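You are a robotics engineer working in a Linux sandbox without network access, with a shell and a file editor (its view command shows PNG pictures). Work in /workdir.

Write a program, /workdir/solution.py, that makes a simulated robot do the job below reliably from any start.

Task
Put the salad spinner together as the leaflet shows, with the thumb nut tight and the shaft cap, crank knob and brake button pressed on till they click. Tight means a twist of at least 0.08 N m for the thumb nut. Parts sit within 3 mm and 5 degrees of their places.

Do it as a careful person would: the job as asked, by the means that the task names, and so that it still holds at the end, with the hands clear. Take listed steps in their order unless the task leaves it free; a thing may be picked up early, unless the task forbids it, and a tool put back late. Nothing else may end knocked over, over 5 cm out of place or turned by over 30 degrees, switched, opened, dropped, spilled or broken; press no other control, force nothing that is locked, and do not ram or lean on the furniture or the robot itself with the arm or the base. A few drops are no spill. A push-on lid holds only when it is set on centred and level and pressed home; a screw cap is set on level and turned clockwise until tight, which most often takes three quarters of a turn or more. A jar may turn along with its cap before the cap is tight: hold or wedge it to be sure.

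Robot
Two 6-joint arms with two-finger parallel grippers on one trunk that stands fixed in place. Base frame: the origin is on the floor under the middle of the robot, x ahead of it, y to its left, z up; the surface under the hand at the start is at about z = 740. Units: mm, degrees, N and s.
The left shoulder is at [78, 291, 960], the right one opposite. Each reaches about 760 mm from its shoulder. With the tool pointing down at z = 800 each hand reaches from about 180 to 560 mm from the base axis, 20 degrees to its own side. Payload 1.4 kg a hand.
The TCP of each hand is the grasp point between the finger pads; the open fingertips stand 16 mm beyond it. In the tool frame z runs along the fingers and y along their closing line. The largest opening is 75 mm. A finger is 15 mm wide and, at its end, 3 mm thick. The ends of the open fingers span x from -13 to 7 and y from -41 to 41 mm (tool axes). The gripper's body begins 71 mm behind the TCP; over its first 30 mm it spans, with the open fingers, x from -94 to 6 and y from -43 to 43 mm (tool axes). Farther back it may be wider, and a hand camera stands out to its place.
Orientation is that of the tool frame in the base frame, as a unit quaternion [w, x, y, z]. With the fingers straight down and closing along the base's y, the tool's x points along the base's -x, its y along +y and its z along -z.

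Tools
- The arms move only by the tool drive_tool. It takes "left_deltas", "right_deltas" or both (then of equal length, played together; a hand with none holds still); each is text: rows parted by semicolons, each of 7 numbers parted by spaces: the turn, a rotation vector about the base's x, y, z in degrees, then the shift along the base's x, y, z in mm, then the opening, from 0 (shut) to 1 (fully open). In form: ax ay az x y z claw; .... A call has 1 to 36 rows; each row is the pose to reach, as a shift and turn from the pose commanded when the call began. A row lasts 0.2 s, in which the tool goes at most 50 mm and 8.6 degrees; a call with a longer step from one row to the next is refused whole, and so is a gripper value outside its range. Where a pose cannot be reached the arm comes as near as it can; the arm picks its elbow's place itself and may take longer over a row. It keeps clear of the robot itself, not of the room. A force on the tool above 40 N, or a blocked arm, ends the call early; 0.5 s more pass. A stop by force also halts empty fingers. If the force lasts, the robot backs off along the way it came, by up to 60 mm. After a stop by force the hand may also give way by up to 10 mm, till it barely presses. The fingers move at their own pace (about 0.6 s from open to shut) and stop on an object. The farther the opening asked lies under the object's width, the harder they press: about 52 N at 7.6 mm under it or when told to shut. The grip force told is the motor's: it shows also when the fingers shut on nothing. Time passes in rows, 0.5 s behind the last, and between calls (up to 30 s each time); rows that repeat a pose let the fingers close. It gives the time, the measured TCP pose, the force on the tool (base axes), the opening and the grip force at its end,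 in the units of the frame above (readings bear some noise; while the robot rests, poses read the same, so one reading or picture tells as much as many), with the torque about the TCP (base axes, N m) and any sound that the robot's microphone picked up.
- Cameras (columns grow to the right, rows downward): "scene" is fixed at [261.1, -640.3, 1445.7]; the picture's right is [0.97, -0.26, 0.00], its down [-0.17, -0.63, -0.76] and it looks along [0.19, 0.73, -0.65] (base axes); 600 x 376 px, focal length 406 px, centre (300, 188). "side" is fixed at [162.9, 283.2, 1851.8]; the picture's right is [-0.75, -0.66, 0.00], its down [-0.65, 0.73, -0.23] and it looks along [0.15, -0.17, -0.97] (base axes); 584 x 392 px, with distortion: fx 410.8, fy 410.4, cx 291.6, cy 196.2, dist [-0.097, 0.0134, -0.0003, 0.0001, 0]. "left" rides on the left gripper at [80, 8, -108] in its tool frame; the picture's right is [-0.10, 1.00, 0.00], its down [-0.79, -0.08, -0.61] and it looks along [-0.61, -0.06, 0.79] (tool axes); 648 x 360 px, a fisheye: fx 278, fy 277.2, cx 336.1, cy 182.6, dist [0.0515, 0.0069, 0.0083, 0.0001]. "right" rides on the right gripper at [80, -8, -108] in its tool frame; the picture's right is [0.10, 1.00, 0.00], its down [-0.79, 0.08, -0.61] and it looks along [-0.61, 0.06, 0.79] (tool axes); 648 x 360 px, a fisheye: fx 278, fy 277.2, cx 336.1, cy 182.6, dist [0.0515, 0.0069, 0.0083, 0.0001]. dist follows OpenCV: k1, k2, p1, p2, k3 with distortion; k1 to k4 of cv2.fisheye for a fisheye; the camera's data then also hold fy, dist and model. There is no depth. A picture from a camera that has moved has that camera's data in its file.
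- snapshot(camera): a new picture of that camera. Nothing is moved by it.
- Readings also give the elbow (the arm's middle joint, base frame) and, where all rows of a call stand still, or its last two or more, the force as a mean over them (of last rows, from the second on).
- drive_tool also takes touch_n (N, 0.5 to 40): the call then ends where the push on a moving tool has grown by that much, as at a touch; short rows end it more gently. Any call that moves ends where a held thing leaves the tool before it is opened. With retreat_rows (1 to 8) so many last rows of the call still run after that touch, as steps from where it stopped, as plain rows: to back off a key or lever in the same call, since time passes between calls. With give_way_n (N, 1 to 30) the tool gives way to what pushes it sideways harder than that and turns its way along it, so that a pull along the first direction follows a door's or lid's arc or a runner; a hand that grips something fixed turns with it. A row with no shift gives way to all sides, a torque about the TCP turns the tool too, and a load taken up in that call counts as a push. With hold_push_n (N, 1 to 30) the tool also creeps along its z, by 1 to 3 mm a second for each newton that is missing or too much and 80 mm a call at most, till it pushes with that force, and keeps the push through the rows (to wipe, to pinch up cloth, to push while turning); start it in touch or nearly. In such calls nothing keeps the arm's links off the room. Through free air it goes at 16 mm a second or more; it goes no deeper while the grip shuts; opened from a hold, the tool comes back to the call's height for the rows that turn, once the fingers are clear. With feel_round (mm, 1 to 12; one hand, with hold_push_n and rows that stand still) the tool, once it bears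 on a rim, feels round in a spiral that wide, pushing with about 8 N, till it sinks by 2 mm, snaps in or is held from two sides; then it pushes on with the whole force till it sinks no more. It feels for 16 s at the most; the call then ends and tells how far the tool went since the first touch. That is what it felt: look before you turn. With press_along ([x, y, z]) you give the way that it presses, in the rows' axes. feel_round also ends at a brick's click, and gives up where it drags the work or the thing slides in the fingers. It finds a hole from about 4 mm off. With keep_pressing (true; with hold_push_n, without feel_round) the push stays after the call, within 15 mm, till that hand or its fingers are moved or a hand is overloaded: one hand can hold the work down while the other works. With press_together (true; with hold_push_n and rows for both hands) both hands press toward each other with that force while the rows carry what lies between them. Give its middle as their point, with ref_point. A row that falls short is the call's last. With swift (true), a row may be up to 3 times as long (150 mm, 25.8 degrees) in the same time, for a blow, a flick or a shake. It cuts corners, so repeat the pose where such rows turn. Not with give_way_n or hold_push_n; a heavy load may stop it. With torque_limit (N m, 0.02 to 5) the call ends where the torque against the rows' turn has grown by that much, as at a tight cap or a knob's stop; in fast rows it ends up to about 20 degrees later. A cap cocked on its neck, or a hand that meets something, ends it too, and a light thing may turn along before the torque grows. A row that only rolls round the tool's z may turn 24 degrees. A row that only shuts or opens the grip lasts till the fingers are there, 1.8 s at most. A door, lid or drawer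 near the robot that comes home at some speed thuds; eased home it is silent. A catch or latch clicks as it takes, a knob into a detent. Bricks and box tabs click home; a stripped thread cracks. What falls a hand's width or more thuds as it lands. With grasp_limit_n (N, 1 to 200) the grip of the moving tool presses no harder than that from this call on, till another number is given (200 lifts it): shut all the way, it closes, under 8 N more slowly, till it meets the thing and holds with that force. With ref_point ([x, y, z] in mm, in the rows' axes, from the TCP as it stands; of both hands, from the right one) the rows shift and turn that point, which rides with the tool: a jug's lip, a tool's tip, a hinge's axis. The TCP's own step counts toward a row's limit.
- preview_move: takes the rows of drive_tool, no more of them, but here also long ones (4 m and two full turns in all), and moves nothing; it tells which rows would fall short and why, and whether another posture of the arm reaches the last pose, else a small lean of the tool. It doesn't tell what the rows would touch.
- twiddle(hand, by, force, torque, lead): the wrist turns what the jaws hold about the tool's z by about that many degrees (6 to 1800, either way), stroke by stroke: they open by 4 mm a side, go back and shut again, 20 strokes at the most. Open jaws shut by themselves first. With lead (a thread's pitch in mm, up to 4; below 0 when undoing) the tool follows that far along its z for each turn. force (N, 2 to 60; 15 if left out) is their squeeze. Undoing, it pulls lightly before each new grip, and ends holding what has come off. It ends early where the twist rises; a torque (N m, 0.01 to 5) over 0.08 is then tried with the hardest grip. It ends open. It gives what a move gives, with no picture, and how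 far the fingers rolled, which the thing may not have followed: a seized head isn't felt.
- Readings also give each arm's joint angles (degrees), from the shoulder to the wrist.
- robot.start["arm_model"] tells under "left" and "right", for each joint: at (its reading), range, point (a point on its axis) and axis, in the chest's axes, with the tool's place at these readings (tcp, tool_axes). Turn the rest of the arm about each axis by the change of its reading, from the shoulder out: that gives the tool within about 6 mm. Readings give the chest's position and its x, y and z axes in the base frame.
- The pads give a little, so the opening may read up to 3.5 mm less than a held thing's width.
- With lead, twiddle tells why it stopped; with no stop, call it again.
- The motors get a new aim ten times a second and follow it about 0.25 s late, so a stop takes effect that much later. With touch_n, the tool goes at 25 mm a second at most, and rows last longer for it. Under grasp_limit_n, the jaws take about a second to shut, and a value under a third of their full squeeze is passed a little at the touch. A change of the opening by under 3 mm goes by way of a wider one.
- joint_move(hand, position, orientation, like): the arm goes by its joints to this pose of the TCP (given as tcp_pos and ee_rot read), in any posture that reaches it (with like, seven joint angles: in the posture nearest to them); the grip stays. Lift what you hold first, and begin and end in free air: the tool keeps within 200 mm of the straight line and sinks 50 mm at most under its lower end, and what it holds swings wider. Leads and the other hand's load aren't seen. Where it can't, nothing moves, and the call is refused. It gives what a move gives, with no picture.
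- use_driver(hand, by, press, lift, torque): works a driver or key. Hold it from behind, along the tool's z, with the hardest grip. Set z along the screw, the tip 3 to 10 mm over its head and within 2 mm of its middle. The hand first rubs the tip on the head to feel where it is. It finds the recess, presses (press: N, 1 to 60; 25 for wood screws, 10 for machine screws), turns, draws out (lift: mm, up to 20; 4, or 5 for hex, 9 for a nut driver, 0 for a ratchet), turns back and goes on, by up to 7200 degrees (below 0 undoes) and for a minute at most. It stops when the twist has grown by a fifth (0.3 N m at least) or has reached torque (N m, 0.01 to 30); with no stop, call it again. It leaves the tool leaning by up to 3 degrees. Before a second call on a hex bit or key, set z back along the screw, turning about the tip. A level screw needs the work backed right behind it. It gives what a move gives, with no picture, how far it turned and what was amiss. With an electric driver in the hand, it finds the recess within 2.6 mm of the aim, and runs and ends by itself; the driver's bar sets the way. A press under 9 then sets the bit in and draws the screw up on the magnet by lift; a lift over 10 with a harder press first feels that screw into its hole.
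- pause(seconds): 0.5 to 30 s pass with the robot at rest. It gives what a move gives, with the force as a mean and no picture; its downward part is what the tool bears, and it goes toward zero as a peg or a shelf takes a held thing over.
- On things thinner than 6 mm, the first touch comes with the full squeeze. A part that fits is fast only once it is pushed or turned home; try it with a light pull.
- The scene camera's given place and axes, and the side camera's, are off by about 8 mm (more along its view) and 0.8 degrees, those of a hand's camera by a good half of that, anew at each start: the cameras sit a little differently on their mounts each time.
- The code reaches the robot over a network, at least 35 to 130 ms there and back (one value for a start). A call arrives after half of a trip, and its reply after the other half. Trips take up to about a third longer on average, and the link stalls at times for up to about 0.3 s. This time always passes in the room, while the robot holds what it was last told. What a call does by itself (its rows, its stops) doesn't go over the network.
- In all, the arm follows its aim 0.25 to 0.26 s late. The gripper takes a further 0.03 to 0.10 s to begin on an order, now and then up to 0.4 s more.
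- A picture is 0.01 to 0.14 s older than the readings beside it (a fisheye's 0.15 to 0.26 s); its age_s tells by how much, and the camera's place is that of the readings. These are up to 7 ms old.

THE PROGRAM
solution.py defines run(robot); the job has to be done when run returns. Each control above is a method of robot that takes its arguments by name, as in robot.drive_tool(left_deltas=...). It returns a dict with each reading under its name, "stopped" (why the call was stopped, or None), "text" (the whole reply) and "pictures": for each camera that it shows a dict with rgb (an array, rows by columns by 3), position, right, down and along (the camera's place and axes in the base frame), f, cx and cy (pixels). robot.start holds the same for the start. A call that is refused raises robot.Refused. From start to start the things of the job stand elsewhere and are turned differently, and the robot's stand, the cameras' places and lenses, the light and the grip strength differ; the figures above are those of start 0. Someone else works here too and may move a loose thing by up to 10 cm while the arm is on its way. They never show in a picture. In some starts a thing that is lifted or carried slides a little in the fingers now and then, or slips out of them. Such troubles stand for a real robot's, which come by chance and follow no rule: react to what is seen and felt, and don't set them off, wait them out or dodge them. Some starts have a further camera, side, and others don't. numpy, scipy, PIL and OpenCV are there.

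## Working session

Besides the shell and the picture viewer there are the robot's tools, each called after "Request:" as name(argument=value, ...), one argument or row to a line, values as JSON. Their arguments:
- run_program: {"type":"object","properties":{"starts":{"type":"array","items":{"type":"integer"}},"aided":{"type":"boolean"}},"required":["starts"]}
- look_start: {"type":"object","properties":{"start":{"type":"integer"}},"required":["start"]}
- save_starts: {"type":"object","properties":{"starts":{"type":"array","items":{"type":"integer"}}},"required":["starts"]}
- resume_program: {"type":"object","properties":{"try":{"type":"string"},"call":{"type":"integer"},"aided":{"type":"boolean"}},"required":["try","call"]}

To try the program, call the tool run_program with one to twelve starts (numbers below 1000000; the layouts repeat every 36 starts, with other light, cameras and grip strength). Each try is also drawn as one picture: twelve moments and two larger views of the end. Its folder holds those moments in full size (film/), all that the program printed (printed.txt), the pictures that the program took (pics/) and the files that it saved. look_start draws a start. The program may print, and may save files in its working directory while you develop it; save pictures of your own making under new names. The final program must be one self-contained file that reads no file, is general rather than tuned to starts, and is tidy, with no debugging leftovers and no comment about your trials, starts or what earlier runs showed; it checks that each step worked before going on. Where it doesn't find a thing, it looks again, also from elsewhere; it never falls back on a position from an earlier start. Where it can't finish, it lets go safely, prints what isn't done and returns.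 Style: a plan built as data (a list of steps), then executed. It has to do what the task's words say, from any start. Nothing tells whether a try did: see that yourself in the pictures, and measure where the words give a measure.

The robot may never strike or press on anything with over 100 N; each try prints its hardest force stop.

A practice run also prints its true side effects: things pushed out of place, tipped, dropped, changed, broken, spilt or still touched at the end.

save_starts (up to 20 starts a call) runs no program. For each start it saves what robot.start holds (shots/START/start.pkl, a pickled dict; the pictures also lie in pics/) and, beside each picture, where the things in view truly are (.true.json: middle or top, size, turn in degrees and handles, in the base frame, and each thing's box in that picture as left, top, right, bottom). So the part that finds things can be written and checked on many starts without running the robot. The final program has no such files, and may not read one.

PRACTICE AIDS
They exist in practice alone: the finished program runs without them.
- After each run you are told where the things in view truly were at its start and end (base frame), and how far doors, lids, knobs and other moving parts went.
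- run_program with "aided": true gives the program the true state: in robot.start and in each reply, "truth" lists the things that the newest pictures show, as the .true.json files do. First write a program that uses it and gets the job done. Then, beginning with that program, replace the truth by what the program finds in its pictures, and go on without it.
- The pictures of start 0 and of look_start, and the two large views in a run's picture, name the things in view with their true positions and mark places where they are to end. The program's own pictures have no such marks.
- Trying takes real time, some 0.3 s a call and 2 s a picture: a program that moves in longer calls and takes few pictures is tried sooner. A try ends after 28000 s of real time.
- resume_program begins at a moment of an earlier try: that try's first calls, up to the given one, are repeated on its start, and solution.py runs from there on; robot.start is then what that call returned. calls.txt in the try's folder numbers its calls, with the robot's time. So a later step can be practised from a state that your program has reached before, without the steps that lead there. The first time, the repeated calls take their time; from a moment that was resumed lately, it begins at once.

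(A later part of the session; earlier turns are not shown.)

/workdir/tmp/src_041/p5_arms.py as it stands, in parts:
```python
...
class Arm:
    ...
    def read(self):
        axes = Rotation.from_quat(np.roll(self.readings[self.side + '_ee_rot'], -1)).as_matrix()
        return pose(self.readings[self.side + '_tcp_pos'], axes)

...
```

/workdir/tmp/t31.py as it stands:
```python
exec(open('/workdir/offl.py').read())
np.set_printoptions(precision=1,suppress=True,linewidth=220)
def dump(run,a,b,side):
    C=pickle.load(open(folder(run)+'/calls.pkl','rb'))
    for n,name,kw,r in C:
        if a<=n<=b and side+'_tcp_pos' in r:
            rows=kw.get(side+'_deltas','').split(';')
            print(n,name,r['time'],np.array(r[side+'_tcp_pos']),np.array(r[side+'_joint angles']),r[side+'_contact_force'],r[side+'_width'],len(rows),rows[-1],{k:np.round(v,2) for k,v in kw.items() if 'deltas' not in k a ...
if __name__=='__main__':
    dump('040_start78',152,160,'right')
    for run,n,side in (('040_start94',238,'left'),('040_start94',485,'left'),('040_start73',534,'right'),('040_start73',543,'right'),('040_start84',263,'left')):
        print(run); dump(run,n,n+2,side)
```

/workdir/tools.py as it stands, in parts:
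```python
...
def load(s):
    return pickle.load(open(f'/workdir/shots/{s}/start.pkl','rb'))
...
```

```bash
cd /workdir; cat src/p6*.py
```

```text
# ---------------------------------------------------------------- planning

PITCHES = np.array([-28, -20, -10, 0, 8, 16, 24, 31, 37, 42, 47, 51.])
FINGER_SKIN = {way: np.r_[shape.corners, shape.solids[0].edges[::2, 0], shape.solids[1].edges[:, 0]]
               for way, shape in FINGERS.items()}
PALM_SKIN = np.concatenate([solid.skin() for solid in PALM.solids])
HAND_BALLS = np.array([[0, 30, -15, 25], [0, -30, -15, 25], [-25, 40, -55, 40], [-25, -40, -55, 40],
                       [-44, 0, -100, 55], [40, 0, -115, 15], [86, 0, -116, 28]], float)
TRUNK = np.array([145., 0, 960])  # its front and its top
LINK_RADIUS = 45.
EYE = np.array([80., 0, -108])
RELEASE_ROOM, LEAST_GAP = 13., 4.5
STROKE_STEP, THREAD_CAUGHT, THREAD_PITCH = 7.5, 6.5, 1.
ONE_WAY = ('lid', 'wheel')


class NoWay(Trouble):
    """Something stands in the way of every route."""


@dataclass(frozen=True)
class Site:
    """Where a part is gripped: a point, the width there, the squeeze, and the ways to close on it.

    Tip is where the point lies between the fingers, room how much wider they open, and brush how much
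    nearer than usual they may come to other things.
    """
    point: tuple
    width: float
    force: float
    ways: tuple = tuple(range(0, 360, 15))
    cost: float = 0
    tip: tuple = (1.5, 0, 11.5)
    room: float = 20
    brush: float = 0

    def grasps(self, ways, pitches):
        return pose(self.point, tool_axes(ways, pitches)) @ pose(np.negative(self.tip))


ACROSS = (90, 270)
SITES = {
    'basket': [Site((0, 0, 42), 20, 40)], 'disc': [Site((0, 0, 18), 12, 40)],
    'lid': [Site((*HANDLE, 20), 16, 50, ACROSS), Site((HANDLE[0], 20, 21), 16, 50, ACROSS, 4),
            Site((HANDLE[0], -20, 21), 16, 50, ACROSS, 4), Site((*STUD, 20), 8, 50, ACROSS, 14),
            Site((*STUD, 20), 8, 50, tuple(range(0, 360, 30)), 30)],
    'wheel': [Site((0, 0, 18), 18, 35)], 'gear': [Site((0, 0, 7.5), 28.5, 20)], 'cap': [Site((0, 0, 9.5), 20, 40)],
    'nut': [Site((0, 0, 8.5), 24, 25)], 'button': [Site((0, 0, 9), 26, 40)],
    'knob': [Site((0, 0, 20), 18, 40), Site((0, 0, 27), 18, 45, cost=6, brush=1.5)]}
# With the very fingertips, to get a small part out of a tight place.
PINCHES = {name: [replace(SITES[name][0], point=(0, 0, height), cost=14, tip=(ahead, 0, 12), room=13, brush=4)
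                  for ahead in (-2.5, 3)]
           for name, height in (('gear', 7.5), ('cap', 10), ('nut', 10.5), ('button', 8.5), ('knob', 22))}
PINCHES['button'].append(replace(SITES['button'][0], point=(0, 0, 7)))  # where it lies on its top


@dataclass
class Move:
    """One way to take a part somewhere: grasp is the tool's pose on the part."""
    cost: float
    arm: Arm
    site: Site
    grasp: np.ndarray
    goal: np.ndarray


def balls(arm, joints):
    """Balls along the links and round the hand: centres and radii."""
    points, _, tool = arm.chain.links(joints + arm.world.belief[arm.side, 'zero'])
    base = arm.world.belief[arm.side, 'base']
    centres = [points[..., i:i + 1, :] * (1 - part) + points[..., i + 1:i + 2, :] * part
               for i, parts in ((1, (.5, .75, 1)), (2, (.25, .5, .75, 1)), (3, (1,))) for part in parts]
    return (np.concatenate(centres + [carry(tool, HAND_BALLS[:, :3])], -2) + base,
            np.r_[[LINK_RADIUS] * len(centres), HAND_BALLS[:, 3]])


def trunk_gaps(arm, joints):
    """The gaps between the trunk and the forearm, the wrist and the hand, as the robot reckons them."""
    points, _, tool = arm.chain.links(joints)
    links = np.stack([.25 * points[..., 2, :] + .75 * points[..., 3, :], points[..., 3, :], points[..., 4, :]], -2)
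    gaps = (np.concatenate([links, carry(tool, PALM.corners)], -2) - TRUNK)[..., ::2].max(-1)
    return gaps - np.r_[[LINK_RADIUS] * 3, np.zeros(len(PALM.corners))]


def strain(arm, joints):
    """How awkward postures are; infinite where they cannot be taken."""
    margin, (_, _, elbow, wrist, swing, roll) = arm.chain.margin(joints), np.moveaxis(joints, -1, 0)
    gap = trunk_gaps(arm, joints).min(-1)
    cost = (8 * ramp(-margin, -12, -2) ** 2 + ((swing - 90) / 45) ** 2 + (roll / 80) ** 2
            + 3 * ramp(-elbow, -50, -25) + 6 * ramp(elbow - np.minimum(wrist, 0), 135, 155) + 8 * ramp(-gap, -28, 0))
    folded = (elbow - np.minimum(wrist, 0) > 158) | (gap < 0)
    return np.where((margin > 2) & ~folded, cost, np.inf)


class Room:
    """What one arm has to keep clear of; ahead are postures that the other arm is going to take."""

    def __init__(self, arm, other=None, without=(), ahead=()):
        self.arm, world, self.other = arm, arm.world, None
        self.frames = {name: world.frame(name) for name, body in world.bodies.items()
                       if body.carrier not in SIDES and name not in without}
        if other:
            centres, radii = balls(other, np.array([other.joints, *ahead]))
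            self.other = centres.reshape(-1, 3), np.tile(radii, len(centres))
            if other.held:
                self.frames[other.held] = other.tool @ world.bodies[other.held].rest

    def gaps(self, points):
        flat = points.reshape(-1, 3)
        gaps = flat[:, 2] - 900 if not self.frames else np.full(len(flat), 90.)
        for name, frame in self.frames.items():
            near = np.flatnonzero(norm(flat - frame[:3, 3]) < SHAPES[name].extent + (1e3 if name == 'board' else 110))
            local = (flat[near] - frame[:3, 3]) @ frame[:3, :3]
            gaps[near] = np.minimum.reduce([gaps[near]] + [piece.gap(local) for piece in BULK[name]])
        return gaps.reshape(points.shape[:-1])

    def other_gaps(self, points):
        if self.other is None:
            return np.full(points.shape[:-1], 1e3)
        return (norm(points[..., None, :] - self.other[0]) - self.other[1]).min(-1)

    def clearances(self, tools, joints, opening, load=np.zeros((0, 3)), brush=0):
        """For each pose, the gaps round the hand, its load and the links; fingertips count 4 mm thinner."""
        hand = np.concatenate([skin + Y * way * opening / 2 for way, skin in FINGER_SKIN.items()] + [PALM_SKIN])
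        centres, radii = balls(self.arm, joints)
        links = radii == LINK_RADIUS
        leeway = 4 * (hand[:, 2] > 8) + brush * (hand[:, 2] > -20)
        return np.concatenate([self.gaps(carry(tools, hand)) + leeway, self.gaps(carry(tools, load)),
                               self.gaps(centres[..., links, :]) - LINK_RADIUS,
                               self.other_gaps(centres) - radii - 20, trunk_gaps(self.arm, joints) + 25], -1)

    def admits(self, tools, opening, brush=0):
        return self.clearances(tools, self.arm.joints_for(tools), opening, brush=brush).min() > 0

    def crowding(self, tools, opening, lifts, brush, least=LEAST_GAP):
        """A cost for standing close to things, at poses and above them; infinite where the hand would touch."""
        cost = np.zeros(len(tools))
        for lift in lifts:
            live = np.flatnonzero(np.isfinite(cost))
            if len(live):
                raised = shifted(tools[live], Z * lift)
                joints = self.arm.joints_for(raised, rough=True)
                gaps = self.clearances(raised, joints, opening, brush=brush)
                cost[live] += np.where((gaps.min(1) > least) & (self.arm.chain.margin(joints) > 1),
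                                       (np.maximum(least + 9 - gaps, 0) ** 2).sum(1) / 400, np.inf)
        return cost

    def climb(self, tool, level):
        """Joint angles from a pose up to a level, drawn in where the arm would not reach straight up."""
        inward = -unit((tool[:3, 3] - self.arm.chain.base) * [1, 1, 0])
        changes = grid(range(0, 100, 8), range(0, 25, 6))
        changes = changes[np.argsort(changes @ [1, 2.5])]
        path = [self.arm.joints_for(tool)]
        for lift in np.linspace(0, level - tool[2, 3], max(0, math.ceil((level - tool[2, 3]) / 28)) + 1)[1:]:
            options = pose(tool[:3, 3] + Z * lift + np.outer(changes[:, 0], inward),
                           about(np.cross(Z, inward), changes[:, 1]) @ tool[:3, :3])
            joints = self.arm.joints_for(options)
            reached = self.arm.chain.margin(joints) > 1
            if reached.any():
                path.append(joints[reached.argmax()])
        return path

    def way_over(self, goal, opening, load, out=0 * Z, back=0 * Z):
        """The room to spare and the joint path to a pose: up, across and down, as low as leaves room.

        Out and back are steps aside at its ends.
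        """
        start, ways = self.arm.tool, []
        for level in range(int(min(start[2, 3], goal[2, 3])), 1060, 30):
            path = [*[self.arm.joints] * bool(out.any()), *self.climb(shifted(start, out), level),
                    *self.climb(shifted(goal, back), level)[::-1], *[self.arm.joints_for(goal)] * bool(back.any())]
            joints = np.concatenate([np.linspace(a, b, 2 + int(abs(b - a).max() / 1.5)) for a, b in zip(path, path[1:])])
            tools = self.arm.tool_at(joints)
            gaps = self.clearances(tools, joints, opening, load).min(1)
            gone = np.r_[0, np.cumsum(norm(np.diff(carry(tools, HAND_BALLS[:, :3]), axis=0)).max(1))]
            wanted = np.minimum.reduce([np.full(len(gaps), 25.)] + [
                gap - 2 + .3 * np.maximum(way - 25, 0) for gap, way in ((gaps[0], gone), (gaps[-1], gone[-1] - gone))])
            if (gaps >= wanted).all():
                return np.inf, path[1:]
            ways.append(((gaps - np.minimum(wanted, 10)).min(), path[1:]))
        return max(ways, key=lambda way: way[0])

    def route(self, goal, opening, load):
        """A joint path to a pose, if need be round something that overhangs one of its ends."""
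        for steps in ([{}], *([{end: step} for step in ring(24, 8)] for end in ('out', 'back'))):
            spare, path = max((self.way_over(goal, opening, load, **step) for step in steps), key=lambda way: way[0])
            if spare > -3:
                return path
        raise NoWay(f'no free way for the {self.arm.side} arm')

    def view(self, point, distance, elevation, earlier, along=0 * Z):
        """The cost and the pose of the best look at a point, from another side than the earlier eyes."""
        ways, pitches, rolls, lengths, aside = grid(
            range(-90, 91, 15), range(-10, 51, 10), (0, -80, 80) if elevation > 60 else [0],
            distance + np.array([0, 40, 90]), (-.8, -.4, 0, .4, .8)).T
        lines = unit(Z - .4 * X + np.outer(aside, Y)) * lengths[:, None]
        tools = pose(point, tool_axes(ways + self.arm.outward(point), pitches) @ about(Z, rolls)) @ pose(-EYE - lines)
        joints, eyes = self.arm.joints_for(tools, rough=True), carry(tools, [EYE])[:, 0]
        cost = (strain(self.arm, joints) + ((90 - tilt_of(unit(eyes - point)) - elevation) / 13) ** 2
                + (lengths - distance) / 20 + 3 * aside ** 2 - 12 * abs(unit(eyes - point) @ (along * [1, 1, 0])))
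        for eye in earlier:
            cost += 10 * ramp(unit(eyes - point) @ unit(eye - point), .55, 1)
        centres, radii = balls(self.arm, joints)
        cost[(self.other_gaps(centres) - radii).min(1) < 45] = np.inf
        best = np.argsort(cost)[:90]
        lines = point + unit(eyes[best] - point)[:, None] * np.arange(30, 170, 7.)[:, None]
        hidden = np.minimum(self.gaps(lines), self.other_gaps(lines) + 10).min(1)
        cost = cost[best] + self.crowding(tools[best], FULL_OPENING, [0], 0, 20) + 12 * ramp(-hidden, -10, 0)
        return cost.min(), tools[best[cost.argmin()]]

    def strokes(self, frame, site):
        """The best sweep of the hand round a part, clockwise: its cost and its grasps."""
        ways, sweeps = np.arange(135, -136, -STROKE_STEP) + self.arm.outward(frame[:3, 3]), [(np.inf, None)]
        for pitch in PITCHES[PITCHES >= 0]:
            tools = shifted(site.grasps(ways, pitch), frame[:3, 3])
            joints = self.arm.joints_for(tools)
            cost, stretch = strain(self.arm, joints) + pitch / 15, 6 * ramp(-joints[:, 2], -50, -25)
            able = np.flatnonzero(np.isfinite(cost))
            cost[able] += self.crowding(tools[able], site.width + site.room, (0, THREAD_CAUGHT), site.brush)
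            for first, last in combinations(range(len(ways)), 2):
                some, span = slice(first, last + 1), (last - first) * STROKE_STEP
                if 30 <= span <= 195:
                    sweeps.append((cost[some].mean() + stretch[some].max() + 2e3 / span, tools[some]))
        cost, tools = min(sweeps, key=lambda sweep: sweep[0])
        return cost, None if tools is None else shifted(tools, -frame[:3, 3])

    def grasps(self, name, frame, site, flips):
        """The grasps on a part at a pose that this arm can take: costs, grasps and their pitches."""
        ways, pitches = grid(site.ways, np.arange(-180, 180, 7.5) if flips else PITCHES).T
        grasps = site.grasps(ways, pitches)
        tools = frame @ grasps
        slant = tilt_of(-tools[:, :3, 2])
        cost = strain(self.arm, self.arm.joints_for(tools, rough=True)) + (tools[:, 2, 1] / .15) ** 2
        able = np.flatnonzero(np.isfinite(cost) & (slant < 53) & (abs(tools[:, 2, 1]) < .45))
        self.frames[name] = frame
        cost = cost[able] + self.crowding(tools[able], site.width + site.room, (0, 14, 34), site.brush)
        del self.frames[name]
        order = np.argsort(cost)[:np.isfinite(cost).sum()]
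        if name not in ONE_WAY:
            order = order[np.unique(pitches[able][order], return_index=True)[1]]
        return cost[order], grasps[able][order], pitches[able][order]

    def best(self, site, cost, grasps, goals, lifts, least=LEAST_GAP):
        """The cheapest of the pairs of a grasp and a goal that leaves room for the hand."""
        tools = goals @ grasps
        cost = cost + strain(self.arm, self.arm.joints_for(tools, rough=True))
        order = np.argsort(cost)[:np.isfinite(cost).sum()]
        for some in np.array_split(order[:600], max(1, len(order[:600]) // 60)):
            total = cost[some] + self.crowding(tools[some], site.width + RELEASE_ROOM, lifts, site.brush, least)
            if np.isfinite(total).any():
                pick = some[total.argmin()]
                return Move(total.min(), self.arm, site, grasps[pick], goals[pick])
        return None


def cheapest(moves):
    return min((move for move in moves if move), key=lambda move: move.cost, default=None)


class Planner:
    """Chooses the arm, the grasp and, where one move will not do, a place to set the part down."""

    def __init__(self, arms, name, tried):
        self.name, self.tried, self.world = name, tried, arms[0].world
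        self.rooms = [Room(arm, without=[name]) for arm in arms]

    def holds(self, frame, flips=False):
        for room, site in product(self.rooms, SITES[self.name] + (PINCHES[self.name] if flips else [])):
            cost, grasps, pitches = room.grasps(self.name, frame, site, flips)
            for move in self.tried:
                if move.arm is room.arm and move.site == site:
                    cost = cost + 2 + 16 * ramp((grasps[:, :3, :3] * move.grasp[:3, :3]).sum((1, 2)), 2.55, 2.95)
            if len(cost):
                yield room, site, cost + site.cost, grasps, pitches

    def direct(self, frame, goals, costs, lift):
        moves = []
        for room, site, cost, grasps, pitches in self.holds(frame):
            cost = cost + ((pitches - 8) / 22) ** 2
            one, other = grid(range(len(cost)), range(len(goals))).astype(int).T
            moves.append(room.best(site, cost[one] + costs[other], grasps[one], goals[other], (0, lift)))
        return cheapest(moves)

    def free_spots(self, frame, count):
        """Well spread places on the board with room for the part and a hand."""
        room, radius = self.rooms[0], SHAPES[self.name].radius
        low, high = np.array([BOARD_FRONT, -BOARD_SIDE]) + radius + 22, np.array([BOARD_BACK, BOARD_SIDE]) - radius - 22
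        spots = carry(room.frames['board'], grid(*(np.arange(a, b, 15) for a, b in zip(low, high)), [0]))
        space = np.min([norm((spots - other[:3, 3])[:, :2]) - SHAPES[name].radius
                        for name, other in room.frames.items() if name != 'board'], axis=0) - radius
        stretch = norm(spots[:, :2] - [[[60, 300]], [[60, -300]]])
        cost = np.where(space > 15, 6 * ramp(-space, -70, -15) + norm(spots - frame[:3, 3]) / 250
                        + (abs(stretch - 420) / 80).min(0) + ramp(stretch.max(0), 500, 650), np.inf)
        chosen = []
        while len(chosen) < count and np.isfinite(cost.min()):
            chosen.append((cost.min(), spots[cost.argmin()]))
            cost[norm(spots - chosen[-1][1]) < 65] = np.inf
        return chosen

    def set_down(self, holds, spot):
        """The best move to a spot: the part comes to stand there, or else to lie on its side."""
        moves, shape = [], SHAPES[self.name]
        steady = {'knob': 14, 'wheel': 12}.get(self.name, 33 if self.name in TUMBLING else 5)
        for room, site, cost, grasps, pitches in holds:
            one, pitch, way = grid(range(len(cost)), PITCHES, range(-105, 106, 15)).T
            one = one.astype(int)
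            tilt = abs(wrapped(pitch - pitches[one]))
            price = cost[one] + ((pitch - 8) / 25) ** 2 + np.where(
                tilt <= steady, 6 * (tilt / steady) ** 2, 40 + ((tilt - 90) / 7) ** 2)
            keep = (tilt <= steady) | ((abs(tilt - 90) < 19) & (self.name in TUMBLING))
            axes = tool_axes(way[keep] + room.arm.outward(spot), pitch[keep]) @ np.swapaxes(
                grasps[one[keep], :3, :3], 1, 2)
            places = spot - axes[:, :, 2] * [1, 1, 0] * shape.height / 2
            places[:, 2] -= (axes[:, 2] @ SKIN[self.name].T).min(1) - 1.5
            moves.append(room.best(site, price[keep], grasps[one[keep]], pose(places, axes), (0, 30)))
        return cheapest(moves)

    def by_way_of(self, frame, goals, costs, lift):
        """The best first move, where the part has to be set down and taken anew."""
        holds, moves = list(self.holds(frame, self.name in TUMBLING)), []
        for cost, spot in self.free_spots(frame, 7):
            move = self.set_down(holds, spot)
            if move:
                axes = move.goal[:3, :3]
                onward = None
                if tilt_of(axes[:, 2]) < 45:
                    onward = self.direct(pose(spot, between(axes[:, 2], Z) @ axes), goals, costs, lift)
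                move.cost += cost + (onward.cost if onward else 40)
                moves.append(move)
        return cheapest(moves)
```

```bash
cd /workdir; cat > tmp/t40.py <<'E'
exec(open('/workdir/tmp/t31.py').read().split("if __name__")[0])
dump('041_start134',506,526,'left')
dump('041_start134',500,526,'right')
E
python3 tmp/t40.py; ls runs/041_start134 | grep -E "^o0(4[6-9]|5)" | tr '\n' ' '; ls runs/041_start134/film; sed -n '/\[506 /,/\[548 /p' runs/041_start134/log.txt | cut -c1-260
```

```text
507 drive_tool 1138.4 [615.5 105.4 912.8] [ 12.8  45.    0.   68.5  23.   58.7 -31. ] [-1.7, 0.8, 0.3] 16.8 10 0.682 -0.695 0.137 -2.646 -0.902 -36.984 0.000 {} None
508 drive_tool 1140.8 [617.9 105.2 916.8] [ 12.7  45.1   0.   67.7  23.2  58.6 -31. ] [0.0, 0.2, 0.5] 16.8 9 -0.102 -0.373 -0.043 1.519 0.093 2.747 0.000 {} None
511 drive_tool 1144.3 [616.5 104.2 915.4] [ 13.1  44.9   0.   68.   23.4  59.4 -31.4] [0.1, -0.5, -1.1] 16.8 9 0.628 -0.073 0.054 -0.871 -2.135 0.047 0.000 {} None
512 drive_tool 1146.8 [616.7 102.  917.1] [ 13.3  45.    0.   67.7  23.5  59.6 -31. ] [-1.2, 0.5, 1.0] 16.8 9 -0.089 -0.077 0.014 0.203 -0.559 0.962 0.000 {} None
513 drive_tool 1149.2 [617.9 103.1 917.9] [ 13.1  44.8   0.   68.   22.9  59.1 -31.4] [-0.2, 0.5, 0.6] 16.8 9 -0.023 -0.028 -0.064 0.061 0.985 -0.228 0.000 {} None
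514 drive_tool 1151.8 [617.2 104.5 916.5] [ 13.   44.9   0.   67.8  23.4  59.4 -30.9] [0.4, -0.2, 0.3] 16.8 9 0.180 0.424 0.221 -0.791 0.218 -0.779 0.000 {} None
515 drive_tool 1154.2 [616.2 103.1 914.3] [ 13.2  45.2   0.   67.6  23.7  59.5 -31.1] [-1.6, 0.2, 0.6] 16.8 9 0.024 -0.089 -0.226 -0.289 -0.766 0.191 0.000 {} None
516 drive_tool 1156.7 [617.8 103.5 919. ] [ 13.   45.    0.   67.2  23.9  59.1 -31.6] [0.3, 0.6, 1.6] 16.8 9 -0.078 -0.284 -0.022 0.416 0.212 1.731 0.000 {} None
517 drive_tool 1157.8 [616.6 104.  911.1] [ 13.   45.    0.   68.9  22.1  59.2 -31.1] [-0.4, -0.1, 0.5] 16.8 2 -0.004 0.153 0.317 -0.721 -0.000 -7.532 0.000 {} None
518 drive_tool 1160.8 [619.2 102.2 895.7] [ 13.   45.9   0.   71.8  17.2  58.9 -30.8] [-0.3, -0.4, 2.0] 16.8 12 0.000 0.000 0.000 0.000 0.000 0.000 0.000 {'hold_push_n': np.int64(3), 'press_along': array([ 0.,  0., -1.])} None
519 joint_move 1161.7 [619.8 102.1 896.8] [ 13.   45.8   0.   71.8  17.   58.8 -30.8] [-0.5, -0.8, 0.6] 16.8 1  {} None
520 drive_tool 1164.9 [620.  100.9 896.4] [ 13.1  46.1   0.   71.5  17.   58.9 -30.4] [4.1, -1.0, 1.4] 16.8 13 0.311 0.914 0.035 -2.618 0.287 -5.710 0.000 {} None
521 drive_tool 1168.1 [620.1  98.9 895. ] [ 13.2  46.1   0.   71.9  16.1  58.6 -29.9] [0.5, -0.1, 2.1] 16.8 13 0.324 1.014 -0.042 -3.095 -0.284 -6.750 0.000 {} None
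522 drive_tool 1173.8 [621.6 101.7 896.8] [ 13.   45.9   0.   72.1  15.8  58.8 -30. ] [0.8, 1.3, 1.2] 23.1 1 0.000 0.000 0.000 0.000 0.000 0.000 0.397 {} None
523 drive_tool 1175.4 [612.7 105.3 921.9] [ 12.8  45.    0.   65.8  26.9  58.8 -30.1] [4.7, -1.7, -3.0] 22.9 5 -1.449 -2.862 0.316 8.297 -0.943 64.522 0.397 {} None
526 drive_tool 1183.8 [618.3 104.5 926.7] [ 12.9  44.9   0.   65.7  25.5  59.1 -30.1] [-0.3, 0.2, -0.9] 29.5 1  {} None
500 drive_tool 1122.4 [ 203.4 -504.2  997.9] [-53.7   2.6   0.   97.5  77.6  90.9  -3.3] [-0.3, 0.6, 0.0] 75.1 1  {} None
501 drive_tool 1125.7 [ 203.4 -504.3  998. ] [-53.7   2.6   0.   97.5  77.6  90.9  -3.3] [0.4, -0.4, -0.4] 75.1 1  {} None
502 drive_tool 1128.8 [ 360.6 -456.8  999.7] [-29.6  14.7   0.   82.6  72.4  82.  -14.7] [-0.5, 0.0, 0.1] 75.1 12 -0.200 -11.594 36.540 158.794 46.899 0.286 1.000 {} None
503 drive_tool 1131.9 [ 529.5 -160.4  991.7] [ 11.6  36.4   0.   55.8  63.5  67.2 -34.2] [-2.7, -1.1, -0.7] 75.1 12 5.851 -20.691 63.349 166.381 297.753 -10.398 1.000 {} None
504 drive_tool 1134.7 [503.2  17.4 985. ] [ 29.7  44.7   0.   46.5  58.4  60.5 -42.8] [1.0, 0.2, 1.4] 75.1 11 5.728 -8.434 28.074 -25.002 179.744 -7.164 1.000 {} None
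507 drive_tool 1138.4 [503.1  17.4 984.8] [ 29.7  44.7   0.   46.5  58.4  60.5 -42.8] [-1.9, -0.1, -0.9] 75.1 1  {} None
508 drive_tool 1140.8 [503.2  17.5 984.8] [ 29.7  44.7   0.   46.4  58.4  60.5 -42.8] [-1.5, -1.1, -1.0] 75.1 1  {} None
511 drive_tool 1144.3 [503.2  17.5 984.8] [ 29.7  44.7   0.   46.4  58.4  60.5 -42.8] [-0.2, -0.3, -0.2] 75.1 1  {} None
512 drive_tool 1146.8 [503.2  17.6 984.8] [ 29.7  44.7   0.   46.4  58.4  60.5 -42.8] [-0.8, -0.6, -0.1] 75.1 1  {} None
513 drive_tool 1149.2 [503.2  17.6 984.9] [ 29.7  44.7   0.   46.4  58.4  60.5 -42.8] [-1.1, -1.1, 0.5] 75.1 1  {} None
514 drive_tool 1151.8 [503.2  17.7 984.9] [ 29.7  44.7   0.   46.4  58.4  60.5 -42.8] [-1.4, -0.6, -0.9] 75.1 1  {} None
515 drive_tool 1154.2 [503.2  17.7 984.9] [ 29.7  44.7   0.   46.4  58.4  60.5 -42.8] [-1.3, -0.5, -0.2] 75.1 1  {} None
516 drive_tool 1156.7 [503.2  17.7 984.9] [ 29.7  44.7   0.   46.4  58.4  60.5 -42.8] [-1.2, -0.1, -0.2] 75.1 1  {} None
517 drive_tool 1157.8 [503.2  17.7 984.9] [ 29.7  44.7   0.   46.4  58.4  60.5 -42.8] [-1.0, -0.7, -0.6] 75.1 1  {} None
518 drive_tool 1160.8 [503.2  17.8 984.8] [ 29.8  44.8   0.   46.4  58.4  60.5 -42.8] [-0.5, -0.9, -0.2] 75.1 1  {'hold_push_n': np.int64(3), 'press_along': array([ 0.,  0., -1.])} None
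519 joint_move 1161.7 [503.2  17.8 984.9] [ 29.8  44.8   0.   46.4  58.4  60.5 -42.8] [-1.0, 0.2, 0.5] 75.1 1  {} None
520 drive_tool 1164.9 [503.2  17.8 984.8] [ 29.8  44.8   0.   46.4  58.4  60.5 -42.8] [-1.2, -1.1, -0.4] 75.1 1  {} None
521 drive_tool 1168.1 [503.2  17.8 984.8] [ 29.8  44.8   0.   46.4  58.4  60.5 -42.8] [-1.0, -0.7, -0.3] 75.1 1  {} None
522 drive_tool 1173.8 [503.2  17.9 984.8] [ 29.8  44.8   0.   46.3  58.4  60.5 -42.8] [-1.2, -0.1, -1.0] 75.1 1  {} None
523 drive_tool 1175.4 [503.5  17.9 985. ] [ 29.8  44.8   0.   46.3  58.4  60.5 -42.8] [-1.0, -1.5, -0.1] 75.1 1  {} None
526 drive_tool 1183.8 [ 523.7 -217.6  986.9] [  5.5  34.    0.   59.9  64.4  69.2 -31.8] [6.0, -0.2, 1.1] 75.1 12 -7.304 11.601 -37.480 16.989 -236.501 8.371 1.000 {} None
o0465_left.jpg o0470_left.jpg o0477_right.jpg o0481_right.jpg o0484_right.jpg o0487_right.jpg o0494_left.jpg o0505_left.jpg o0506_right.jpg o0509_left.jpg o0510_right.jpg o0524_left.jpg o0525_right.jpg o0530_left.jpg o0532_left.jpg o0534_left.jpg o0540_right.jpg o0546_left.jpg o0548_left.jpg o0551_left.jpg o0557_right.jpg o0563_left.jpg o0575_left.jpg o0576_right.jpg o0583_left.jpg o0584_right.jpg o0595_left.jpg o0596_right.jpg 00_0s.png
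01_37s.png
02_100s.png
03_147s.png
04_237s.png
05_334s.png
06_522s.png
07_727s.png
08_898s.png
09_1053s.png
10_1304s.png
11_1519s.png
[506 2650s]   update ['l', 'r'] lid:0.80/224 board:0.84/85 wheel:0.67/143 gear:0.68/28 cap:0.75/55 nut:0.69/95 basket:0.42/13 f:0.86/31 f:0.70/13
[506 2650s]   pin 2 lead 10.49 wheel E[604.2  78.8 863.1] y57 t0.3 
[506 2650s]   in hand knob E[618.7  99.7 926.3] y4 t2.2  miss [ 0.1 -0.1 48.3] | wheel E[604.2  78.8 863.1] y56 t0.3 
[508 2657s]   settled [ 0.2 -0.3  0.1] trim [-0.06 -0.02 -0.41  0.07 -0.08 -0.07]
[510 2661s]   update ['l', 'r'] lid:0.75/226 board:0.86/85 wheel:0.61/161 gear:0.67/37 cap:0.70/52 nut:0.68/95 basket:0.43/13 f:0.86/31
[510 2661s]   pin 2 lead 6.93 wheel E[604.1  78.7 863.1] y57 t0.3 
[510 2661s]   in hand knob E[619.1 101.3 899.1] y4 t1.0  miss [ 1.   1.5 21.2] | wheel E[604.1  78.8 863.1] y57 t0.3 
[516 2679s]   settled [1.  0.1 2.2] trim [-0.   -0.34  0.06 -0.1   0.11  0.18]
[518 2688s]   press 3 {}  off [ 2.7 -2.  -0. ] F [-0.3, -0.4, 2.0] w 16.80 
[520 2703s]   press 14 {'ff': 1}  off [ 3.6 -3.5  0.7] F [4.1, -1.0, 1.4] w 16.80 
[521 2719s]   reply ['heard: snap']
[521 2719s]   press 19 {'ff': 1}  off [ 3.7 -5.8 -0.7] F [0.5, -0.1, 2.1] w 16.80 
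[525 2758s]   search lid 2 [(0.37, array([592., -24., 752.])), (0.28, array([676., 180., 752.]))]
[525 2758s]   update ['l', 'r'] board:0.81/87 f:0.58/31 f:0.60/31 f:0.86/31
[525 2758s] TROUBLE the seat is not where it was
[530 2775s]   update ['l'] board:0.82/34 f:0.83/31 f:0.85/31
[530 2775s]   search lid 1 [(0.54, array([664.,  33., 752.])), (0.26, array([688., -84., 752.]))]
[532 2779s]   update ['l'] board:0.85/25 f:0.80/31 f:0.79/31
[532 2780s]   search lid 2 [(0.54, array([639.,  87., 752.])), (0.3, array([687., -21., 752.]))]
[534 2784s]   update ['l'] board:0.74/9 f:0.85/31 f:0.75/31
[534 2785s]   choose bowl 0.00 lead 0.31
[540 2804s]   update ['r'] board:0.91/46 f:0.83/31 f:0.79/31
[540 2805s]   choose bowl 0.00 lead 0.81
[540 2805s] located bowl E[634.3 104.2 802.5] y-0 t1.0 
[548 2830s]   update ['l', 'l'] lid:0.80/271 board:0.78/69 wheel:0.60/122 gear:0.74/27 cap:0.51/29 nut:0.55/94 f:0.80/62 f:0.88/62
```

View /workdir/runs/041_start134/film.png

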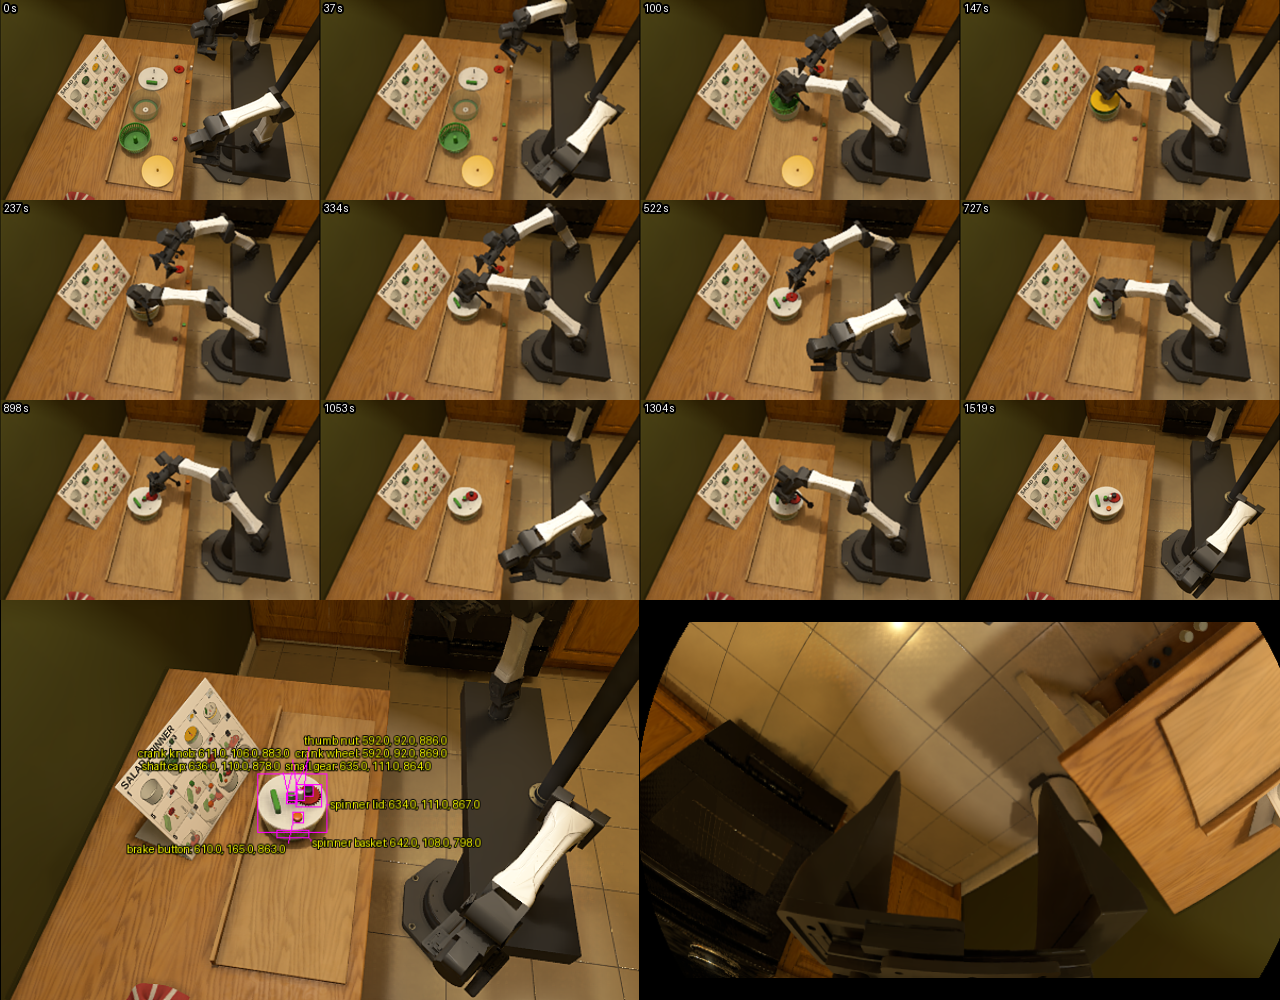

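```bash
cd /workdir; python3 - <<'E'
import cv2,numpy as np
r='runs/041_start134/'
ims=[cv2.imread(r+f) for f in ('o0509_left.jpg','o0510_right.jpg','o0524_left.jpg','o0525_right.jpg')]
ims=[cv2.resize(i,None,fx=.75,fy=.75) for i in ims]
cv2.imwrite('tmp/v.png',np.vstack([np.hstack(ims[:2]),np.hstack(ims[2:])]))
E
python3 - <<'E'
import pickle
C=pickle.load(open('/workdir/runs/041_start134/calls.pkl','rb'))
for n,name,kw,r in C:
    if 517<=n<=528: print(n,name,{k:v for k,v in r.items() if k.startswith('left') and 'elbow' not in k or k in('heard','time','stopped')})
E
```

```text
517 drive_tool {'stopped': None, 'time': 1157.8, 'left_tcp_pos': [616.6, 104.0, 911.1], 'left_ee_rot': [0.394, 0.428, 0.792, -0.186], 'left_contact_force': [-0.4, -0.1, 0.5], 'left_torque': [-0.01, 0.01, 0.01], 'left_width': 16.8, 'left_grip_force': 44.5, 'left_joint angles': [13.0, 45.0, 0.0, 68.9, 22.1, 59.2, -31.1], "left joints allow a turn about the tool's z of": [80.0, -150.0]}
518 drive_tool {'stopped': None, 'time': 1160.8, 'left_tcp_pos': [619.2, 102.2, 895.7], 'left_ee_rot': [0.404, 0.427, 0.787, -0.187], 'left_contact_force': [-0.3, -0.4, 2.0], 'left_mean force': [-0.21, 0.37, 1.92], 'left_torque': [-0.02, 0.06, 0.01], 'left_width': 16.8, 'left_grip_force': 44.6, 'left_joint angles': [13.0, 45.9, 0.0, 71.8, 17.2, 58.9, -30.8], "left joints allow a turn about the tool's z of": [80.0, -150.0]}
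519 joint_move {'stopped': None, 'time': 1161.7, 'left_tcp_pos': [619.8, 102.1, 896.8], 'left_ee_rot': [0.406, 0.428, 0.786, -0.187], 'left_contact_force': [-0.5, -0.8, 0.6], 'left_torque': [-0.02, 0.0, 0.04], 'left_width': 16.8, 'left_grip_force': 44.6, 'left_joint angles': [13.0, 45.8, 0.0, 71.8, 17.0, 58.8, -30.8]}
520 drive_tool {'stopped': None, 'time': 1164.9, 'left_tcp_pos': [620.0, 100.9, 896.4], 'left_ee_rot': [0.405, 0.426, 0.786, -0.189], 'left_contact_force': [4.1, -1.0, 1.4], 'left_torque': [0.07, 0.04, -0.03], 'left_width': 16.8, 'left_grip_force': 44.7, 'left_joint angles': [13.1, 46.1, 0.0, 71.5, 17.0, 58.9, -30.4], "left joints allow a turn about the tool's z of": [80.0, -150.0]}
521 drive_tool {'stopped': None, 'time': 1168.1, 'left_tcp_pos': [620.1, 98.9, 895.0], 'left_ee_rot': [0.407, 0.424, 0.786, -0.192], 'left_contact_force': [0.5, -0.1, 2.1], 'left_torque': [-0.07, 0.14, 0.01], 'left_width': 16.8, 'left_grip_force': 44.5, 'left_joint angles': [13.2, 46.1, 0.0, 71.9, 16.1, 58.6, -29.9], "left joints allow a turn about the tool's z of": [80.0, -150.0], 'heard': 'snap'}
522 drive_tool {'stopped': None, 'time': 1173.8, 'left_tcp_pos': [621.6, 101.7, 896.8], 'left_ee_rot': [0.41, 0.423, 0.786, -0.189], 'left_contact_force': [0.8, 1.3, 1.2], 'left_mean force': [0.77, 0.33, 2.15], 'left_torque': [-0.1, 0.14, 0.09], 'left_width': 23.1, 'left_grip_force': 0.0, 'left_joint angles': [13.0, 45.9, 0.0, 72.1, 15.8, 58.8, -30.0], "left joints allow a turn about the tool's z of": [80.0, -150.0]}
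523 drive_tool {'stopped': None, 'time': 1175.4, 'left_tcp_pos': [612.7, 105.3, 921.9], 'left_ee_rot': [0.382, 0.419, 0.8, -0.195], 'left_contact_force': [4.7, -1.7, -3.0], 'left_torque': [-0.01, -0.03, 0.0], 'left_width': 22.9, 'left_grip_force': 0.2, 'left_joint angles': [12.8, 45.0, 0.0, 65.8, 26.9, 58.8, -30.1], "left joints allow a turn about the tool's z of": [80.0, -150.0]}
524 snapshot {'stopped': None}
525 snapshot {'stopped': None}
526 drive_tool {'stopped': None, 'time': 1183.8, 'left_tcp_pos': [618.3, 104.5, 926.7], 'left_ee_rot': [0.394, 0.42, 0.795, -0.19], 'left_contact_force': [-0.3, 0.2, -0.9], 'left_torque': [0.02, 0.03, 0.03], 'left_width': 29.5, 'left_grip_force': 0.1, 'left_joint angles': [12.9, 44.9, 0.0, 65.7, 25.5, 59.1, -30.1]}
527 drive_tool {'stopped': None, 'time': 1186.9, 'left_tcp_pos': [618.4, 104.4, 927.3], 'left_ee_rot': [0.395, 0.42, 0.795, -0.19], 'left_contact_force': [0.0, 0.3, -0.9], 'left_torque': [0.05, 0.03, 0.03], 'left_width': 29.5, 'left_grip_force': 0.1, 'left_joint angles': [12.9, 44.8, 0.0, 65.6, 25.5, 59.1, -30.1]}
528 drive_tool {'stopped': None, 'time': 1189.7, 'left_tcp_pos': [618.6, 104.4, 928.0], 'left_ee_rot': [0.395, 0.42, 0.795, -0.189], 'left_contact_force': [1.3, 0.1, -1.0], 'left_torque': [0.02, 0.03, 0.01], 'left_width': 29.5, 'left_grip_force': 0.1, 'left_joint angles': [12.8, 44.8, 0.0, 65.6, 25.5, 59.1, -30.1]}
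```

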